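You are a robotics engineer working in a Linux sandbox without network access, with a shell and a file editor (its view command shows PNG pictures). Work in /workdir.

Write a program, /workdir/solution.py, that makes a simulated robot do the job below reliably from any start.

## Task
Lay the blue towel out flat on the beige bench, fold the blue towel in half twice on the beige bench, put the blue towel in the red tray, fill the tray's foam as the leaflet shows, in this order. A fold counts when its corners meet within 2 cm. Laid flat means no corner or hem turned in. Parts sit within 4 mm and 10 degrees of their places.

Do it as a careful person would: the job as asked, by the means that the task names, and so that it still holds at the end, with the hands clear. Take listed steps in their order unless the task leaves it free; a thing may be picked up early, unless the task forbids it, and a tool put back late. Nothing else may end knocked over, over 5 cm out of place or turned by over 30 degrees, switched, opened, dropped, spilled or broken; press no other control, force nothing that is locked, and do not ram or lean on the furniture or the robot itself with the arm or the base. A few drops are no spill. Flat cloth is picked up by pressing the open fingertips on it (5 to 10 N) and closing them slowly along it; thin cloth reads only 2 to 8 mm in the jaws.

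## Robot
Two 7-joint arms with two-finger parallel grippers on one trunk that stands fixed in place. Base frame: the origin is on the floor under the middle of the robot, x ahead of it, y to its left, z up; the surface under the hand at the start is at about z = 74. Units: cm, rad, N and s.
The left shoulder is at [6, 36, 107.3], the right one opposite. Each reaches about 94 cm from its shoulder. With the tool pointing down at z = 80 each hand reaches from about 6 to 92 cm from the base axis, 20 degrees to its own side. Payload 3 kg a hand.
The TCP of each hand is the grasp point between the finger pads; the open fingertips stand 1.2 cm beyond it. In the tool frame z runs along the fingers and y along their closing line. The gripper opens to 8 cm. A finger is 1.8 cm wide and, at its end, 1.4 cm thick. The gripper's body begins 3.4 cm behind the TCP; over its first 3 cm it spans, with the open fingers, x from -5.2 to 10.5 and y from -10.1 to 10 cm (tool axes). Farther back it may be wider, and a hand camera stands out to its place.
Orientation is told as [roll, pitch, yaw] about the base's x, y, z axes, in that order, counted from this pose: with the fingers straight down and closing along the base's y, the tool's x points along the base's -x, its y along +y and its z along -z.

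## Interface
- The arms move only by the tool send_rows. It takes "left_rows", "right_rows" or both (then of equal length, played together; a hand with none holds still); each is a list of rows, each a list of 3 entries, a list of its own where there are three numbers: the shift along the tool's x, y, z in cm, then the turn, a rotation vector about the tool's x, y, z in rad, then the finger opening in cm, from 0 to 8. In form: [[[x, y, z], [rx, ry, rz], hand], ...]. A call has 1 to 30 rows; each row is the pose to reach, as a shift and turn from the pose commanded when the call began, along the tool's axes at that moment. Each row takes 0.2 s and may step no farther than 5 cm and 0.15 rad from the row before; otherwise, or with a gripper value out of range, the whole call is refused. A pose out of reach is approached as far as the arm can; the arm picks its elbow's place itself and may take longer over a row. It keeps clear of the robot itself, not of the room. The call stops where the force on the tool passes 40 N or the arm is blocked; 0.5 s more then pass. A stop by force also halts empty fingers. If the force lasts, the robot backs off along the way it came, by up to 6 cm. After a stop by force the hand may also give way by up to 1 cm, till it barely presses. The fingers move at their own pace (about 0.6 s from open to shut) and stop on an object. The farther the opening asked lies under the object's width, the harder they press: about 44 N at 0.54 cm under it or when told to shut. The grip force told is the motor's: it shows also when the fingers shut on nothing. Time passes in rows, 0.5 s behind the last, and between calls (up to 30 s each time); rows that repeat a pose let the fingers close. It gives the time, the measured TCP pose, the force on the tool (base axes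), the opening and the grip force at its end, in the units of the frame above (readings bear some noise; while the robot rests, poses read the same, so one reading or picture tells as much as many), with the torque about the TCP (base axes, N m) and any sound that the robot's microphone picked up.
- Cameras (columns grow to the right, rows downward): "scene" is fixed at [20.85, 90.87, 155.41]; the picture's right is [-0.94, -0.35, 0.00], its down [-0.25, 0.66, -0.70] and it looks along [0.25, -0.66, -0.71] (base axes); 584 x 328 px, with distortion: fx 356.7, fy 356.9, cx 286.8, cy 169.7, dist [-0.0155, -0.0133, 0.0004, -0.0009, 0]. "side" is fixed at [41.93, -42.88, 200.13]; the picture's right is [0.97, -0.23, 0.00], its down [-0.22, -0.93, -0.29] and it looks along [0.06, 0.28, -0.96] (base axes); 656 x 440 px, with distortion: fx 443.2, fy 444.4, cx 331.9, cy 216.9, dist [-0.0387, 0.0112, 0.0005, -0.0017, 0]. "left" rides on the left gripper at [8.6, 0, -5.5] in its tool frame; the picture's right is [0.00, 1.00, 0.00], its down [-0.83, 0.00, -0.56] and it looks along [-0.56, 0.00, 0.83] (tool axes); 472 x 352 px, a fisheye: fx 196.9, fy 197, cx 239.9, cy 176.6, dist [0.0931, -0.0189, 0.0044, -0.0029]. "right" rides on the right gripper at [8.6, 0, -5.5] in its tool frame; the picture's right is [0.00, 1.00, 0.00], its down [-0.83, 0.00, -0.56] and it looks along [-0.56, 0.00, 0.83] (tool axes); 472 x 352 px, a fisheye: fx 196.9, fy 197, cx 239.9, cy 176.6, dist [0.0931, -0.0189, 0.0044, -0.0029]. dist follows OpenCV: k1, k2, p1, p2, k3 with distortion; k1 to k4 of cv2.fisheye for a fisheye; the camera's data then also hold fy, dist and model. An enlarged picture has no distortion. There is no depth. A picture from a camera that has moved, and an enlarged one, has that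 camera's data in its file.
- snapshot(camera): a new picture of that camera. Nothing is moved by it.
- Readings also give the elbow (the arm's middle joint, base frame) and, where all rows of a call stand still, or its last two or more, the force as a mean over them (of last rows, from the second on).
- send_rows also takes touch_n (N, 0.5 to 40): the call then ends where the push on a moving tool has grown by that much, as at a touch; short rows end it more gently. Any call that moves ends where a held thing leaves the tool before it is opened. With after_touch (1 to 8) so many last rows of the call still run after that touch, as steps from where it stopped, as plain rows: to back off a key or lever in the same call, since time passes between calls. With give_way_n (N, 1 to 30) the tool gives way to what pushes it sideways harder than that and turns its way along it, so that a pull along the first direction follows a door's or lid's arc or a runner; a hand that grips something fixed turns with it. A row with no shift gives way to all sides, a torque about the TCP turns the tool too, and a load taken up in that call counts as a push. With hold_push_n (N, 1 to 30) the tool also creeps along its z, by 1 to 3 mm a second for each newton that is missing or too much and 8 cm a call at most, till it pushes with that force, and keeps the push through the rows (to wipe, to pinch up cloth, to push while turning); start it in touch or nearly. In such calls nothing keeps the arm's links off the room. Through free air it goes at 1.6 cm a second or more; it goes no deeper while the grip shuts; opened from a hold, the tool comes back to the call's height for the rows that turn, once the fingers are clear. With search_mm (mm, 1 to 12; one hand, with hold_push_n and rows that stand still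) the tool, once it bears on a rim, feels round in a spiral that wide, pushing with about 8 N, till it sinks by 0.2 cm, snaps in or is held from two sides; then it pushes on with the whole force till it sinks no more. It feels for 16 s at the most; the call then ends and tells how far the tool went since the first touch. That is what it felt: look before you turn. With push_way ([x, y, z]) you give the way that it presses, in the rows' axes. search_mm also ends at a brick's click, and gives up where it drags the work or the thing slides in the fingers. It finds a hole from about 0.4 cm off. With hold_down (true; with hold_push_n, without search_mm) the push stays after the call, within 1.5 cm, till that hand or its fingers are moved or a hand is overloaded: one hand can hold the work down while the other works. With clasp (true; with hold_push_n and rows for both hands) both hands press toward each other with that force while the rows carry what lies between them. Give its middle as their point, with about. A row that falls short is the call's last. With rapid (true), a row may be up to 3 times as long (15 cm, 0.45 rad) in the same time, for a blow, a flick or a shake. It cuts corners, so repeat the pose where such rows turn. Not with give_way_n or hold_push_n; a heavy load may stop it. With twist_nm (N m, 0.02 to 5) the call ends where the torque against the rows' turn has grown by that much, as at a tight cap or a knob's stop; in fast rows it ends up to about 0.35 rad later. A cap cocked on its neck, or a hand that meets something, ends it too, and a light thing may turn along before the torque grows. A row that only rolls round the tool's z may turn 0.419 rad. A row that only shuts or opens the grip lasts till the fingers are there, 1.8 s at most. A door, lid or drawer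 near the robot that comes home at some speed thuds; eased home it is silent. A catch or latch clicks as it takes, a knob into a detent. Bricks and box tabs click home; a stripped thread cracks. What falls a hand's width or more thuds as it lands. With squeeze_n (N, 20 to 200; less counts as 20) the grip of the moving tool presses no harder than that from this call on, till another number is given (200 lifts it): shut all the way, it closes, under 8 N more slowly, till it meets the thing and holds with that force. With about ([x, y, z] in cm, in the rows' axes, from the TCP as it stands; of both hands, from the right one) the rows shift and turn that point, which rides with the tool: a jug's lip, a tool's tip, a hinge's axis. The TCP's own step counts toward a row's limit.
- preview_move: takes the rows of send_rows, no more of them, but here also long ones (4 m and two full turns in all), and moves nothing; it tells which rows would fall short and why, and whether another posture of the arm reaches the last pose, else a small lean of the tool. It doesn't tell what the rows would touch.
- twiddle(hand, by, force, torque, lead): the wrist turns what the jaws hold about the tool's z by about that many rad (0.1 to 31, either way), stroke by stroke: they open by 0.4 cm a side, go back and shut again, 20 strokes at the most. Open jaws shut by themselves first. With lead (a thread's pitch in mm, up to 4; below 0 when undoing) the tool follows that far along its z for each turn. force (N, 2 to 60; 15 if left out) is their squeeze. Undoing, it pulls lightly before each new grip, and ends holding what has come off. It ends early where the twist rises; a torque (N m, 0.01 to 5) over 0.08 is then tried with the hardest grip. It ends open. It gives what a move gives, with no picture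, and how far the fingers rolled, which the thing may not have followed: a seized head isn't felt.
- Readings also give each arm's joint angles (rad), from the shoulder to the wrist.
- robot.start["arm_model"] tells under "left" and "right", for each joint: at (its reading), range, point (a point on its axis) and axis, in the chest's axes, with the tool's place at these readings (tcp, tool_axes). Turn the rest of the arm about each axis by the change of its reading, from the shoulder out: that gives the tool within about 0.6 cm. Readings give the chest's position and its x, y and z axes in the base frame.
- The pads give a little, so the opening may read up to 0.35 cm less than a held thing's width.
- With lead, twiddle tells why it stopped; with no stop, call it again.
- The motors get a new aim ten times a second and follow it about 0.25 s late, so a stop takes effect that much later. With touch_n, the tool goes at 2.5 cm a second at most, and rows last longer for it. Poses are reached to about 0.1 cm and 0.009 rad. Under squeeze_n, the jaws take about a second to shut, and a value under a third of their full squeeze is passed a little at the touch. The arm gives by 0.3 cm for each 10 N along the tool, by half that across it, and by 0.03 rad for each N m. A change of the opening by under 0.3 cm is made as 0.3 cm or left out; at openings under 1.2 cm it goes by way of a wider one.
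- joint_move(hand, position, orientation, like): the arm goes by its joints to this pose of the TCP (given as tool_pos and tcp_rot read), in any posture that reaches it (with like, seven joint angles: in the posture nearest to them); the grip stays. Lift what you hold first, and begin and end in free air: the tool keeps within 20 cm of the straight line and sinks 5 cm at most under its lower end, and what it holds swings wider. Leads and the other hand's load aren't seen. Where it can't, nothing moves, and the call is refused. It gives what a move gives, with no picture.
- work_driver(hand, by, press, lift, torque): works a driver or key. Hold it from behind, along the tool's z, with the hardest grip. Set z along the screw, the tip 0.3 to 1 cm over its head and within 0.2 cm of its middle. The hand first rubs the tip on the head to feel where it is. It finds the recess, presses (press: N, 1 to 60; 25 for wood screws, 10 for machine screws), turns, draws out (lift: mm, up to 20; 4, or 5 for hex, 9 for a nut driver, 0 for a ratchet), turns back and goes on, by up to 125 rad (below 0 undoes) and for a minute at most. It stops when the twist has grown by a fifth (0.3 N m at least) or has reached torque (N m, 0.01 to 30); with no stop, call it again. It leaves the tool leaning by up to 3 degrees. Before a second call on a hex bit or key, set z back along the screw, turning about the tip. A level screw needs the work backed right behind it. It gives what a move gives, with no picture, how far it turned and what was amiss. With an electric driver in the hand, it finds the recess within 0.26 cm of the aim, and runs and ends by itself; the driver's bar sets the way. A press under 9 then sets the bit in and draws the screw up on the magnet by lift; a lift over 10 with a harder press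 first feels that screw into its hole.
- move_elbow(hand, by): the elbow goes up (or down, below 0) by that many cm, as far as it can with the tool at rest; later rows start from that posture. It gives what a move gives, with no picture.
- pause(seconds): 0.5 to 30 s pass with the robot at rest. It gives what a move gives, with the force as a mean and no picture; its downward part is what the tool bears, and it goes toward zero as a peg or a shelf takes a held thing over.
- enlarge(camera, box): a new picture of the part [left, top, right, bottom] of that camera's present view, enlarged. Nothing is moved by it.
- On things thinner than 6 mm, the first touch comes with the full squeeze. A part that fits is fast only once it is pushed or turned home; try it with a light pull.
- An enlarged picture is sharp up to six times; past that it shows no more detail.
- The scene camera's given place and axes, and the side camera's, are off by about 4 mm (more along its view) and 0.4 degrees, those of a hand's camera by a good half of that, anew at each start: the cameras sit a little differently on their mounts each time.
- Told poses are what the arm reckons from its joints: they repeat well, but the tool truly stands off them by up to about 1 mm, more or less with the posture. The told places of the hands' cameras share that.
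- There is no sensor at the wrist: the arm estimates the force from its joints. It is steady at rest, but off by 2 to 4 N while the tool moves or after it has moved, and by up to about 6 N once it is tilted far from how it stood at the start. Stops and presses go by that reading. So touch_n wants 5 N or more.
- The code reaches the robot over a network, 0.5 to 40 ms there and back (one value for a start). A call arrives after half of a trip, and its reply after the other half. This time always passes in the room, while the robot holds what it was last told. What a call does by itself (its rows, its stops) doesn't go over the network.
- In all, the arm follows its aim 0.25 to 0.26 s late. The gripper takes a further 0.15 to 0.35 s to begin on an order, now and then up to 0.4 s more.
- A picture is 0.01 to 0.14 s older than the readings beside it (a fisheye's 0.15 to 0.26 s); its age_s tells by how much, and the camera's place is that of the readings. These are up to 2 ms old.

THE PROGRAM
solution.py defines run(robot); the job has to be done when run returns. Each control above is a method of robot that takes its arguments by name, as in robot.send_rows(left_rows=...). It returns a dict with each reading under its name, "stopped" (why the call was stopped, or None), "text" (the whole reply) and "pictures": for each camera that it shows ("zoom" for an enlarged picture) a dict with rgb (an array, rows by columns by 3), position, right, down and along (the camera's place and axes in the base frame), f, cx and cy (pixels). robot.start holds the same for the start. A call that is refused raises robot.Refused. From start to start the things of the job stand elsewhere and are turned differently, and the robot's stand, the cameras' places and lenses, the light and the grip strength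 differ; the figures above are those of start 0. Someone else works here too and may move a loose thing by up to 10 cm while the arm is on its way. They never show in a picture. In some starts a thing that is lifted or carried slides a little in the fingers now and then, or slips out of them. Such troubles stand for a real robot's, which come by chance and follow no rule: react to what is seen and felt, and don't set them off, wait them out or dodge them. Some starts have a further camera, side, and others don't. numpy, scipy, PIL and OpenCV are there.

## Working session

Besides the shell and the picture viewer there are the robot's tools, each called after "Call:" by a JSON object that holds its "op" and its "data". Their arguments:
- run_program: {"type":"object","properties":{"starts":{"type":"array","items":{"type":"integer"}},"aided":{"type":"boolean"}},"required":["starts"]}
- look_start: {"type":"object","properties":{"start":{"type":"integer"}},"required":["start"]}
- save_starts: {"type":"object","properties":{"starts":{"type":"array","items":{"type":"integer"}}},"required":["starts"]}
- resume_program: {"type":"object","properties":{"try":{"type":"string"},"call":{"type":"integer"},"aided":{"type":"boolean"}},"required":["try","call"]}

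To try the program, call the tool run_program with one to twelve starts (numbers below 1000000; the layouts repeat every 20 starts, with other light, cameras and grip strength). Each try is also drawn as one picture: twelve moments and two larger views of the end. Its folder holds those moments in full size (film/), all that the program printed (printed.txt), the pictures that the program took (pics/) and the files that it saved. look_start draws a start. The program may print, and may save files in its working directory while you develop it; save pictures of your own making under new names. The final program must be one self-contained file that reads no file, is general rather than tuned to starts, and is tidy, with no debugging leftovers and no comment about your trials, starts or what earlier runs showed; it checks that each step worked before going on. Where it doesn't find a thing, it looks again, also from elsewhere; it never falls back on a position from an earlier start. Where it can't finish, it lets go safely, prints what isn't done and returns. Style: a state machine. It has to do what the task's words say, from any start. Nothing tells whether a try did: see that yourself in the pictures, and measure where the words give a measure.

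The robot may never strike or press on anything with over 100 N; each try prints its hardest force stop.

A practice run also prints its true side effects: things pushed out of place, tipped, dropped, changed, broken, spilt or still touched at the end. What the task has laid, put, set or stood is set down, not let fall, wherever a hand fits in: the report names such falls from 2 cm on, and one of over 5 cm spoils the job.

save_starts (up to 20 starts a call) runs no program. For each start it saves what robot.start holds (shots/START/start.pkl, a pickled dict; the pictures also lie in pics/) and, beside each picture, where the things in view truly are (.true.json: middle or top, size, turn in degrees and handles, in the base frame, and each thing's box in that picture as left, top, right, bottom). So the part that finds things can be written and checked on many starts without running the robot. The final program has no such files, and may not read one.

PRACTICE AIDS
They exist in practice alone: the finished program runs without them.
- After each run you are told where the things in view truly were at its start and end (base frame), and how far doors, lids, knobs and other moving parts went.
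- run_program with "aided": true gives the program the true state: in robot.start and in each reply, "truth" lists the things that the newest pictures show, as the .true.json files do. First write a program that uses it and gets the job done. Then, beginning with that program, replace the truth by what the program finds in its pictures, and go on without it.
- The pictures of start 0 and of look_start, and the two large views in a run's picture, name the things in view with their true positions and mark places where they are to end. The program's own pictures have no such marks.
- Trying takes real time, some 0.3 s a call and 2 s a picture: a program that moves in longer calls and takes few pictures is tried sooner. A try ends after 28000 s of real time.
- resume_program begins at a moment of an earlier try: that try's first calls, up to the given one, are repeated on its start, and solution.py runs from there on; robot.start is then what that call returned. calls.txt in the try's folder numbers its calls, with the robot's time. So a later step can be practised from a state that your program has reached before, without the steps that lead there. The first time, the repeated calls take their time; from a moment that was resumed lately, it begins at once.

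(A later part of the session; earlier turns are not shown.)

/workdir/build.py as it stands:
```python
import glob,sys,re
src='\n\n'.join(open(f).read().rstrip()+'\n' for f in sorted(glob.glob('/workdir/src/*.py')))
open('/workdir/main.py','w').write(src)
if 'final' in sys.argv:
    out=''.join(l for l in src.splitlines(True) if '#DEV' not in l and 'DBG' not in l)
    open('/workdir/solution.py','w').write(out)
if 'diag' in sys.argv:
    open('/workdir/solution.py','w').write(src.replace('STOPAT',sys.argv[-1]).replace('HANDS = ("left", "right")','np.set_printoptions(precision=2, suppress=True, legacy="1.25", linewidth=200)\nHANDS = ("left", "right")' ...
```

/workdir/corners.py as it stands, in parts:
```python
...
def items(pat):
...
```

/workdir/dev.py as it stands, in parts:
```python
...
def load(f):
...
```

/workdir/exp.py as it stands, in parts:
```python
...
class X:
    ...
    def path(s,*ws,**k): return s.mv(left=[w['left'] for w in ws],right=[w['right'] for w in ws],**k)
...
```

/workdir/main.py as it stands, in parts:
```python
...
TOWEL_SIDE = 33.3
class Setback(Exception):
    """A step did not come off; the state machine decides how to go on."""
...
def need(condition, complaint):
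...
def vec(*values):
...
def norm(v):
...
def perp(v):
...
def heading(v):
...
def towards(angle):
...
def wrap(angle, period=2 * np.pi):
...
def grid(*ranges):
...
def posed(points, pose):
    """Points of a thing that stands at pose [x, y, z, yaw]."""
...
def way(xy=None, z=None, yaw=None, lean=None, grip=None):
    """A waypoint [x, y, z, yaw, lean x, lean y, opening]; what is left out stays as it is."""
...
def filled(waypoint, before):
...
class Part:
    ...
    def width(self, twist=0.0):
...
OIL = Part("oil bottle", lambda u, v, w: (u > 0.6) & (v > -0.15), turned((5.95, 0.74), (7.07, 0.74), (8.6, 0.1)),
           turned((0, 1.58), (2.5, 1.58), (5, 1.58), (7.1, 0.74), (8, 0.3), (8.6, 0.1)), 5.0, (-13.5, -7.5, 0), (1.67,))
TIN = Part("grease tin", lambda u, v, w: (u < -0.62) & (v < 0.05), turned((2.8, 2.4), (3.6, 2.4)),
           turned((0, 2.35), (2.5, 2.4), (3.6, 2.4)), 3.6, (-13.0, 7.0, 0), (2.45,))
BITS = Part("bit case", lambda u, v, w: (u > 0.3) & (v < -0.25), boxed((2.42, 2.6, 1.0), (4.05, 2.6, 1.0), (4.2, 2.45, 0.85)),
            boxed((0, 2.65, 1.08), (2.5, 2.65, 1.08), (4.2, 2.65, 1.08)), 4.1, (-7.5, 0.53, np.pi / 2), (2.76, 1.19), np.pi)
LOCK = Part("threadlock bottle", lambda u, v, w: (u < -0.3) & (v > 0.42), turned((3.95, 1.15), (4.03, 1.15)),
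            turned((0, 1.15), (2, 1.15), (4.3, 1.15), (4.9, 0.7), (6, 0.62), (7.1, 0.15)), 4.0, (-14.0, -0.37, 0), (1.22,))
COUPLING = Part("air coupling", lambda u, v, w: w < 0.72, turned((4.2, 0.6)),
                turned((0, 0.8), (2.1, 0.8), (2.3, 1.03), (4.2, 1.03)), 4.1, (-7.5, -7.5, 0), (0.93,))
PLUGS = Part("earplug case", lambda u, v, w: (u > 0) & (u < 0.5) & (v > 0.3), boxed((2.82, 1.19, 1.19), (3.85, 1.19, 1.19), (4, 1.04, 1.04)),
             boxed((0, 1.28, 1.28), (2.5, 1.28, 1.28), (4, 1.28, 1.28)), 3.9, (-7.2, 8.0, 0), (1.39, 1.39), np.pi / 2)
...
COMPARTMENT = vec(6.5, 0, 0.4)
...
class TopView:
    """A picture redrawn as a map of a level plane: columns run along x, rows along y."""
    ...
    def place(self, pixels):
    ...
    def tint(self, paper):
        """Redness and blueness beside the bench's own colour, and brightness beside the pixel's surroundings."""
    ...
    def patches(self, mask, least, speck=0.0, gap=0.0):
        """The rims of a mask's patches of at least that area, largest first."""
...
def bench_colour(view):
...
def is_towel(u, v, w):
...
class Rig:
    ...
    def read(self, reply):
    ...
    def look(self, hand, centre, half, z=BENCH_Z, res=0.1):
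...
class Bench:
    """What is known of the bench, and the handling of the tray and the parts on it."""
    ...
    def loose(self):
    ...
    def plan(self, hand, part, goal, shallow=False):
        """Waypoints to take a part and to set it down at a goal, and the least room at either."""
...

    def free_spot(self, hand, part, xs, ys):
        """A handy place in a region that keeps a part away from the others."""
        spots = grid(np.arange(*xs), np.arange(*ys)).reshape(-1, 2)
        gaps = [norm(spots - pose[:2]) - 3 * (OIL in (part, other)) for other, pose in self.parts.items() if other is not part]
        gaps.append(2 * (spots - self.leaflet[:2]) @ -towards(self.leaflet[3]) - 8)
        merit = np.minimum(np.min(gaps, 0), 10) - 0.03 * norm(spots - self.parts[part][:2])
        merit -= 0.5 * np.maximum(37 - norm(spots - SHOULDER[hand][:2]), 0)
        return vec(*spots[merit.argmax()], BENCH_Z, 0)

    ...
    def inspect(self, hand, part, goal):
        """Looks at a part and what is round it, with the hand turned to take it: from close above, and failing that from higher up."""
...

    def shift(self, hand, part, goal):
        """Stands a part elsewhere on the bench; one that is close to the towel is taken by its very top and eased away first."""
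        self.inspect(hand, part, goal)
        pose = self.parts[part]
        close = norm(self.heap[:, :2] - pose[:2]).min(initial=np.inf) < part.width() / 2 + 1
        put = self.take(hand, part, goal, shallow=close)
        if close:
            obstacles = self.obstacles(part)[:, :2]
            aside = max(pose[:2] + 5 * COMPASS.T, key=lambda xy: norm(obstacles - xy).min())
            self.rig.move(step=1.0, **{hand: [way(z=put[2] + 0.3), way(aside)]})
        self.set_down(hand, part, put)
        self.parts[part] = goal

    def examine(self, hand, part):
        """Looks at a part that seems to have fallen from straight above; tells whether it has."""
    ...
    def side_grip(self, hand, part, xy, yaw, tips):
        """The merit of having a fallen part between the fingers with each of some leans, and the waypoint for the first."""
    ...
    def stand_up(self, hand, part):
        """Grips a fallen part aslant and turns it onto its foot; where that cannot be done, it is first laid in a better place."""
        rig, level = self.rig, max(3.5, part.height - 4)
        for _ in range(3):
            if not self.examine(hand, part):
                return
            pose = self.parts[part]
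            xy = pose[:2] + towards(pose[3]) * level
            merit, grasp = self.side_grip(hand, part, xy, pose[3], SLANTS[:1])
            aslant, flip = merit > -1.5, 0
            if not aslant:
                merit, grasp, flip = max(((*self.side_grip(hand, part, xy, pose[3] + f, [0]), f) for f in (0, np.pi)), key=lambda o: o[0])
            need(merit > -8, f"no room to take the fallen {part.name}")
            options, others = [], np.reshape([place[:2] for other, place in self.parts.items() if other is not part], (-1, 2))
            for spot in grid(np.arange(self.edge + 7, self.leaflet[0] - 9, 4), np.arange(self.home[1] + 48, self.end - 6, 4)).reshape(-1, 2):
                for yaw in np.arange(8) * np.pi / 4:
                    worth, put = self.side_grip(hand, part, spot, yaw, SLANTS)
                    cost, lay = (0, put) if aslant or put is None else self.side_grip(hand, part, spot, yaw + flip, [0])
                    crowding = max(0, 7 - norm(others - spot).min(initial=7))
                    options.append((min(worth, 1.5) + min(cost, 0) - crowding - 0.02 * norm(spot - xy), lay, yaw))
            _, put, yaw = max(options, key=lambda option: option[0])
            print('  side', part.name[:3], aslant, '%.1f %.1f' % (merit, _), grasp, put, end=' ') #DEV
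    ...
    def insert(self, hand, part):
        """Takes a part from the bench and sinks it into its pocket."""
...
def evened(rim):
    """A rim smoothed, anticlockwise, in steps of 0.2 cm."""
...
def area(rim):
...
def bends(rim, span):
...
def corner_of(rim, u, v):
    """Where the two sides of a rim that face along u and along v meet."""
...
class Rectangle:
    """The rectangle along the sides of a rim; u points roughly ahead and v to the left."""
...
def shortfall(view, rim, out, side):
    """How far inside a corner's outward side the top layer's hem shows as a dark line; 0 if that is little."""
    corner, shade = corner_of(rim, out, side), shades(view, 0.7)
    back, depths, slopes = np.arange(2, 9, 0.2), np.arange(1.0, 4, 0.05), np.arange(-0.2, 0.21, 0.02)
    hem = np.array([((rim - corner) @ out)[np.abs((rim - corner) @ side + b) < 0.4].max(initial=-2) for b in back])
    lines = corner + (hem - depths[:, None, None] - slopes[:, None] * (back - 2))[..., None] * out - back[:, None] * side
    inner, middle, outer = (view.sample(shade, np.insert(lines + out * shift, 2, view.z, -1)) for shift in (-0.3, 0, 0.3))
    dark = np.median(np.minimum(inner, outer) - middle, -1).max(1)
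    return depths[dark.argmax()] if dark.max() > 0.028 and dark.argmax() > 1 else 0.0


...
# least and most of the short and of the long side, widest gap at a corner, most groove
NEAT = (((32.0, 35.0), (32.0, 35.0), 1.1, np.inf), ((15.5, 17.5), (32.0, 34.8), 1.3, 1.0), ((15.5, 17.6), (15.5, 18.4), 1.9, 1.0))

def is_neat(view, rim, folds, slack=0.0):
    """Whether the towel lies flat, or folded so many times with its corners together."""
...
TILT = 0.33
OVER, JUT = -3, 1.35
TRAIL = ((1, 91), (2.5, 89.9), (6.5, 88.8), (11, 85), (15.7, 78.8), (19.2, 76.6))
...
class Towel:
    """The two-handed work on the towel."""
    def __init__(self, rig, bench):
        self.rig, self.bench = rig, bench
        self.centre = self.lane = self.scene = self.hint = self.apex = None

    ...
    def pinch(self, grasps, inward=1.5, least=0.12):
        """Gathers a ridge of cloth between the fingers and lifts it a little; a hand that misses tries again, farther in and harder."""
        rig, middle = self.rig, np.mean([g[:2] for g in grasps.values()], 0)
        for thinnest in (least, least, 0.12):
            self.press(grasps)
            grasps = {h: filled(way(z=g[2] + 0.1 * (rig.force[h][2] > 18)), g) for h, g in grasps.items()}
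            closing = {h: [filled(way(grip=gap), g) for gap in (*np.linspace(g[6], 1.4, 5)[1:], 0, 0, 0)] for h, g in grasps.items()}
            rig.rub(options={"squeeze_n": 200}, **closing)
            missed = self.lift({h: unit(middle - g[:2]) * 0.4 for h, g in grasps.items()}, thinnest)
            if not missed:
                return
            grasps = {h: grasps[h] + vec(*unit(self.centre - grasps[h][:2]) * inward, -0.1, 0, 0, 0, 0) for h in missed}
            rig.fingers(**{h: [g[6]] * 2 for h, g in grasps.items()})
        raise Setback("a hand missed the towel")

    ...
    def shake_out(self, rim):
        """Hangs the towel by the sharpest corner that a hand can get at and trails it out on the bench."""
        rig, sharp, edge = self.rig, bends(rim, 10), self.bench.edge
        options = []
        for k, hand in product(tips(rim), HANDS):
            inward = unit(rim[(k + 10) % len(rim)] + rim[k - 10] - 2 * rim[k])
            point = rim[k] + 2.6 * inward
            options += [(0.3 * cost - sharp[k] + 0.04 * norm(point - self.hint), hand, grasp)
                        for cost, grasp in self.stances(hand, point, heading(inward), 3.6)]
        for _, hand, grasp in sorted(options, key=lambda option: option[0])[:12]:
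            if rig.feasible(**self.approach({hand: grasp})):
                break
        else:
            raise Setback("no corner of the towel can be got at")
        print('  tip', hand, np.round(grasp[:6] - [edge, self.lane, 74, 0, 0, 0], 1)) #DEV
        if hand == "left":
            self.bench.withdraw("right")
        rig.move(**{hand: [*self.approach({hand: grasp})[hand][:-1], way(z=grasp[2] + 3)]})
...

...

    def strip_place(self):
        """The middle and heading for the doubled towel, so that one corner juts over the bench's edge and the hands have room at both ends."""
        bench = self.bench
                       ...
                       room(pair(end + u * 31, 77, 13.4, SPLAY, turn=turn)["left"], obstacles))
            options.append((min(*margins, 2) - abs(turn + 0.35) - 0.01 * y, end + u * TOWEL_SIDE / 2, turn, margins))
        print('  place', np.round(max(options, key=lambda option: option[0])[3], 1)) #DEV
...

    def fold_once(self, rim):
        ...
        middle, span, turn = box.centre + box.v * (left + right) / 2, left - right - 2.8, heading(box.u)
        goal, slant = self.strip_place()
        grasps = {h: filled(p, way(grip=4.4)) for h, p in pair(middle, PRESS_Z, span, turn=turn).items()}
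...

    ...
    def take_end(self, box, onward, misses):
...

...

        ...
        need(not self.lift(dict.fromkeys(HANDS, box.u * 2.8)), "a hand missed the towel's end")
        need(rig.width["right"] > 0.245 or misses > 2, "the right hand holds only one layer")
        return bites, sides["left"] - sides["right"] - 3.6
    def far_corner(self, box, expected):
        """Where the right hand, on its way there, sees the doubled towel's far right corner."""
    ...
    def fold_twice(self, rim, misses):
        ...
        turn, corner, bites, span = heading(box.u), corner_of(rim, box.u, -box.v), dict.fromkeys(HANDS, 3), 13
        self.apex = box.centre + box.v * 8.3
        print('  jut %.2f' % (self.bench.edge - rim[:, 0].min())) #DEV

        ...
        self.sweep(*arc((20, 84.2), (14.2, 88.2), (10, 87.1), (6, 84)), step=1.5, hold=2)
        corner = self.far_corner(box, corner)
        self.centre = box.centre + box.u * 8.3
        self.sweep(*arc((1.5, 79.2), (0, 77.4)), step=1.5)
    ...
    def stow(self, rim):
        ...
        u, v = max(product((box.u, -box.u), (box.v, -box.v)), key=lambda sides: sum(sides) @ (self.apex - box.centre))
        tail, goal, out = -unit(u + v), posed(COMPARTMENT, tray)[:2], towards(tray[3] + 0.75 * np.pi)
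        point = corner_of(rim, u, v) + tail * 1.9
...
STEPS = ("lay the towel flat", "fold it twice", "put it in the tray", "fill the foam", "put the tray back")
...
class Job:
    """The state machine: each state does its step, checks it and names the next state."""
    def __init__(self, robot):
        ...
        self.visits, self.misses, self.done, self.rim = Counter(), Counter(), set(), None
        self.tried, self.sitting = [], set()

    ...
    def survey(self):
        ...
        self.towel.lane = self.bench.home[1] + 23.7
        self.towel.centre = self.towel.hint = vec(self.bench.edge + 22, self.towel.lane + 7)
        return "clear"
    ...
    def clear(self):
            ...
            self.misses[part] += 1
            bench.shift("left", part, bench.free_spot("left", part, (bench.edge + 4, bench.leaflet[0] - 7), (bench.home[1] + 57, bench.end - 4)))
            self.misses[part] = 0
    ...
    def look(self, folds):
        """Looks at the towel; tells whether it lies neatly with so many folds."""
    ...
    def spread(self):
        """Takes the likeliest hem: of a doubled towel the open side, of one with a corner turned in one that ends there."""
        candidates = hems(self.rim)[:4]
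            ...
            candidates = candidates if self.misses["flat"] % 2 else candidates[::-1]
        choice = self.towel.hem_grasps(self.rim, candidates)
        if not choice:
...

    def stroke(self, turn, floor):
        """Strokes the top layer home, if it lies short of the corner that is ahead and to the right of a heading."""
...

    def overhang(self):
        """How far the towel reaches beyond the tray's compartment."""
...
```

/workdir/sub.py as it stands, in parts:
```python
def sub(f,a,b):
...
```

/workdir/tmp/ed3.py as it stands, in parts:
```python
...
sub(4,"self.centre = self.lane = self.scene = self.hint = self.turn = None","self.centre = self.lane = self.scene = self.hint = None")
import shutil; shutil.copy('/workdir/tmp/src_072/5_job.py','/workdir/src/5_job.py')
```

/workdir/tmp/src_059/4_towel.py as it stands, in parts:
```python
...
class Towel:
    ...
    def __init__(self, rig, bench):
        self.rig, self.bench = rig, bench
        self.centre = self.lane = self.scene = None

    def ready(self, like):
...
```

```bash
cd /workdir; cp -r src tmp/src97; cat > tmp/e98.py <<'EOF'
import sys,re; sys.path.insert(0,'/workdir')
from sub import sub
# jut
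sub(4,'OVER, JUT = -3, 1.35','OVER, JUT = -3, 0.95')
sub(4,'def strip_place(self):','def strip_place(self, length):')
sub(4,'end + u * TOWEL_SIDE / 2, turn, margins))','end + u * length / 2, turn, margins))')
sub(4,'self.strip_place()','self.strip_place(left - right)')
# hems
sub(4,'np.arange(2, 9, 0.2), np.arange(1.0, 4, 0.05)','np.arange(2, 7, 0.2), np.arange(1.0, 4, 0.05)')
sub(4,'dark.max() > 0.028 and','dark.max() > 0.018 and')
sub(4,'NEAT = (((32.0, 35.0), (32.0, 35.0), 1.1','NEAT = (((31.6, 35.0), (32.0, 35.0), 1.1')
sub(4,'need(rig.width["right"] > 0.245 or misses > 2, "the right hand holds only one layer")','need(0.245 < rig.width["right"] < 0.7 or misses > 2, "the right hand does not hold just the two layers")')
sub(4,'''        self.apex = box.centre + box.v * 8.3
''','''        self.apex, self.corner = box.centre + box.v * 8.3, corner
''')
sub(4,'''        corner = self.far_corner(box, corner)
''','''        self.corner = corner = self.far_corner(box, corner)
''')
sub(4,'self.centre = self.lane = self.scene = self.hint = self.apex = None','self.centre = self.lane = self.scene = None\n        self.apex = self.corner = None      # where the layers join, and where the corners are to meet, once it is folded')
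sub(4,'''        rig, sharp, edge = self.rig, bends(rim, 10), self.bench.edge
        options = []
''','''        rig, sharp, edge = self.rig, bends(rim, 10), self.bench.edge
        handy, options = vec(edge + 22, self.lane + 7) if self.corner is None else self.corner, []
''')
sub(4,'norm(point - self.hint)','norm(point - handy)')
sub(5,'self.towel.centre = self.towel.hint = vec','self.towel.centre = vec')
sub(4,'''            grasps = {h: filled(way(z=g[2] + 0.1 * (rig.force[h][2] > 18)), g) for h, g in grasps.items()}
''','''            grasps = {h: filled(way(z=g[2] + 0.1 * (rig.force[h][2] > 18)), g) for h, g in grasps.items()}
            deeper = {h: 0.1 if rig.pos[h][2] > g[2] + 0.07 else 0.4 for h, g in grasps.items()}
''')
sub(4,'* inward, -0.1, 0, 0, 0, 0) for h in missed}','* inward, -deeper[h], 0, 0, 0, 0) for h in missed}')
sub(4,'posed(COMPARTMENT, tray)[:2], towards(tray[3] + 0.75','posed(COMPARTMENT - (1.1, 0, 0), tray)[:2], towards(tray[3] + 0.75')
s=open('/workdir/src/5_job.py').read()
a=s.index('    def stroke(self, turn, floor):'); b=s.index('    def overhang(self):')
s=s[:a]+'''    def open_sides(self, turn):
        """The folded towel's sides ahead and to the right of a heading: (outward, toward their corner, how short the top layer lies)."""
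        u = towards(turn + wrap(heading(Rectangle(self.rim).u) - turn, np.pi / 2))
        return [(out, side, shortfall(self.towel.scene, self.rim, out, side)) for out, side in ((u, -perp(u)), (-perp(u), u))]

    def mismatch(self):
        """How far the four corners are from each other; notes how far the upper half reaches beyond the lower on each open side."""
        sides = self.open_sides(0)
        self.beyond = [(corner_of(self.rim, out, side) - self.towel.corner) @ out for out, side, _ in sides]
        print('  beyond', np.round(self.beyond, 1), 'short', np.round([s[2] for s in sides], 2)) #DEV
        return norm(np.maximum(self.beyond, [short for _, _, short in sides]))

    def stroke(self, turn, floor):
        """Strokes the top layer home where it lies short; not where the one under it, which comes along, is far enough out."""
        for (out, side, short), beyond in zip(self.open_sides(turn), self.beyond):
            print('  short', short, beyond) #DEV
            if short > 1.35 and beyond < 0.65:
                self.towel.stroke(corner_of(self.rim, out, side), out, side, short, floor)
                self.look(2)
                return

    def even_out(self):
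        """Checks that the corners meet, after a stroke if that helps; otherwise the towel is shaken out and folded anew."""
        self.mismatch()
        self.stroke(0, 0)
        if not is_neat(self.towel.scene, self.rim, 2) or self.mismatch() > (1.85 if self.visits["even_out"] < 5 else 2.0):
            self.misses["fold"] = 0
            raise Setback("the second fold is not neat")
        self.done.add(STEPS[1])
        return "stow"

'''+s[b:]
for k,n in dict(clear=10,make_room=40,assess=90,spread=30,draw_out=30,shake_out=16,fold_once=12,fold_twice=16,even_out=10).items():
    s=re.sub(r'"%s": \(\d+,'%k,'"%s": (%d,'%(k,n),s)
open('/workdir/src/5_job.py','w').write(s)
sub(5,'self.tried, self.sitting = [], set()','self.tried, self.sitting, self.beyond = [], set(), (0, 0)')
sub(5,'''        choice = self.towel.hem_grasps''','''        if area(self.rim) > 0.85 * TOWEL_SIDE ** 2:
            candidates.sort(key=lambda hem: self.rim[list(hem[1:]), 0].min() < 30)
        choice = self.towel.hem_grasps''')
sub(5,'''of one with a corner turned in one that ends there."""''','''of a nearly flat one not a hem close to the robot."""''')
# neighbours of a fallen part
sub(5,'''bench.shift("left", part, bench.free_spot("left", part, (bench.edge + 4, bench.leaflet[0] - 7), (bench.home[1] + 57, bench.end - 4)))''','bench.shift("left", part)')
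sub(3,'''    def free_spot(self, hand, part, xs, ys):
        """A handy place in a region that keeps a part away from the others."""
        spots = grid(np.arange(*xs), np.arange(*ys)).reshape(-1, 2)
''','''    def free_spot(self, hand, part):
        """A handy place, out of the towel's way, that keeps a part away from the others."""
        spots = grid(np.arange(self.edge + 4, self.leaflet[0] - 7), np.arange(self.home[1] + 57, self.end - 4)).reshape(-1, 2)
''')
sub(3,'''        gaps = [norm(spots - pose[:2]) - 3 * (OIL in (part, other)) for other, pose in self.parts.items() if other is not part]
''','''        gaps = [norm(spots - pose[:2]) - 3 * (OIL in (part, other)) - 6 * (other in self.fallen)
                for other, pose in self.parts.items() if other is not part]
''')
sub(3,'def shift(self, hand, part, goal):','def shift(self, hand, part):')
sub(3,'''        self.inspect(hand, part, goal)
        pose = self.parts[part]
''','''        goal = self.free_spot(hand, part)
        self.inspect(hand, part, goal)
        pose = self.parts[part]
''')
sub(3,'''        for _ in range(3):
            if not self.examine(hand, part):''','''        for _ in range(6):
            if not self.examine(hand, part):''')
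sub(3,'''            need(merit > -8, f"no room to take the fallen {part.name}")
''','''            standing = set(self.loose()) - self.fallen
            if merit < -8:
                need(standing, f"no room to take the fallen {part.name}")
                self.shift(hand, max(standing, key=lambda other: 2 * other.height - norm(self.parts[other][:2] - xy)))
                continue
''')
sub(3,'''where that cannot be done, it is first laid in a better place."""''','''if need be, it or a neighbour is first moved to a better place."""''')
EOF
python tmp/e98.py; python build.py diag 0612; python -m py_compile solution.py
cat > tmp/t98.py <<'EOF'
import sys,glob; sys.path.insert(0,'/workdir')
from main import *; from dev import load
np.set_printoptions(precision=1,suppress=True)
b=Bench(None); b.edge=41; b.home=b.tray=vec(61.5,-24,74,0); b.leaflet=vec(76.3,25.5,74,0); b.end=68
b.parts={TIN:vec(46.7,27.1,74,0),OIL:vec(47.4,48.4,74,0),LOCK:vec(51.2,35.4,74,0),BITS:vec(60.3,52.2,74,2.43),PLUGS:vec(58.2,38.8,74,0),COUPLING:vec(58.3,31.3,74,1.87)}; b.fallen={COUPLING}
for i in range(4):
    p=b.parts[COUPLING]; xy=p[:2]+towards(p[3])*3.5
    print([b.side_grip('left',COUPLING,xy,p[3]+f,t)[0] for f,t in((0,[.8]),(0,[0]),(np.pi,[0]))])
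    o=max(set(b.loose())-b.fallen,key=lambda other: 2 * other.height - norm(b.parts[other][:2] - xy)); g=b.free_spot('left',o); print(o.name,g,b.plan('left',o,g)[2]); b.parts[o]=g
j=Job.__new__(Job); j.towel=Towel(None,b)
for s,n,c,t in((345,173,(55.5,-6.7),0),(354,172,(64,-35.5),np.pi),(354,152,(60,-7.7),0),(341,158,(61,-8),0)):
    v=TopView(load(f'runs/097_start{s}/pics/{n}_zoom.png'),c,15,74.2); paper=bench_colour(TopView(load(glob.glob(f'runs/097_start{s}/pics/004_right.png')[0]),(55,-10),(32,50),76,.2))
    j.rim=evened(v.patches(is_towel(*v.tint(paper)),30)[0]); j.towel.scene=v; j.towel.corner=np.array(c)+(5,-10); print(s,[x[2] for x in j.open_sides(t)],j.mismatch())
EOF
python tmp/t98.py
```

```text
[-25.426025685028428, -20.39884484367631, -18.418231464515852]
threadlock bottle [67. 45. 74.  0.] 2.162313575779423
[-25.426025685028428, -1.3117423666556118, 0.6688710125047893]
earplug case [54. 60. 74.  0.] 1.824390309117001
[-0.41992179664030327, -0.5117423666556005, 1.4688710125048008]
oil bottle [47. 48. 74.  0.] 2.3570667549232613
[-0.6400568165179614, -0.5117423666556005, 1.4688710125048008]
oil bottle [47. 48. 74.  0.] 2.731761373443722
  beyond [-0.1  0.9] short [1.6 0. ]
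345 [1.5500000000000005, 0.0] 1.802512203635972
  beyond [ 0.6 -1.5] short [0. 0.]
354 [1.3500000000000003, 0.0] 0.6440038589654509
  beyond [-0.2  0.9] short [0. 0.]
354 [0.0, 0.0] 0.9066574046942225
  beyond [0.2 1.2] short [0. 0.]
341 [0.0, 0.0] 1.2139153890144843
```

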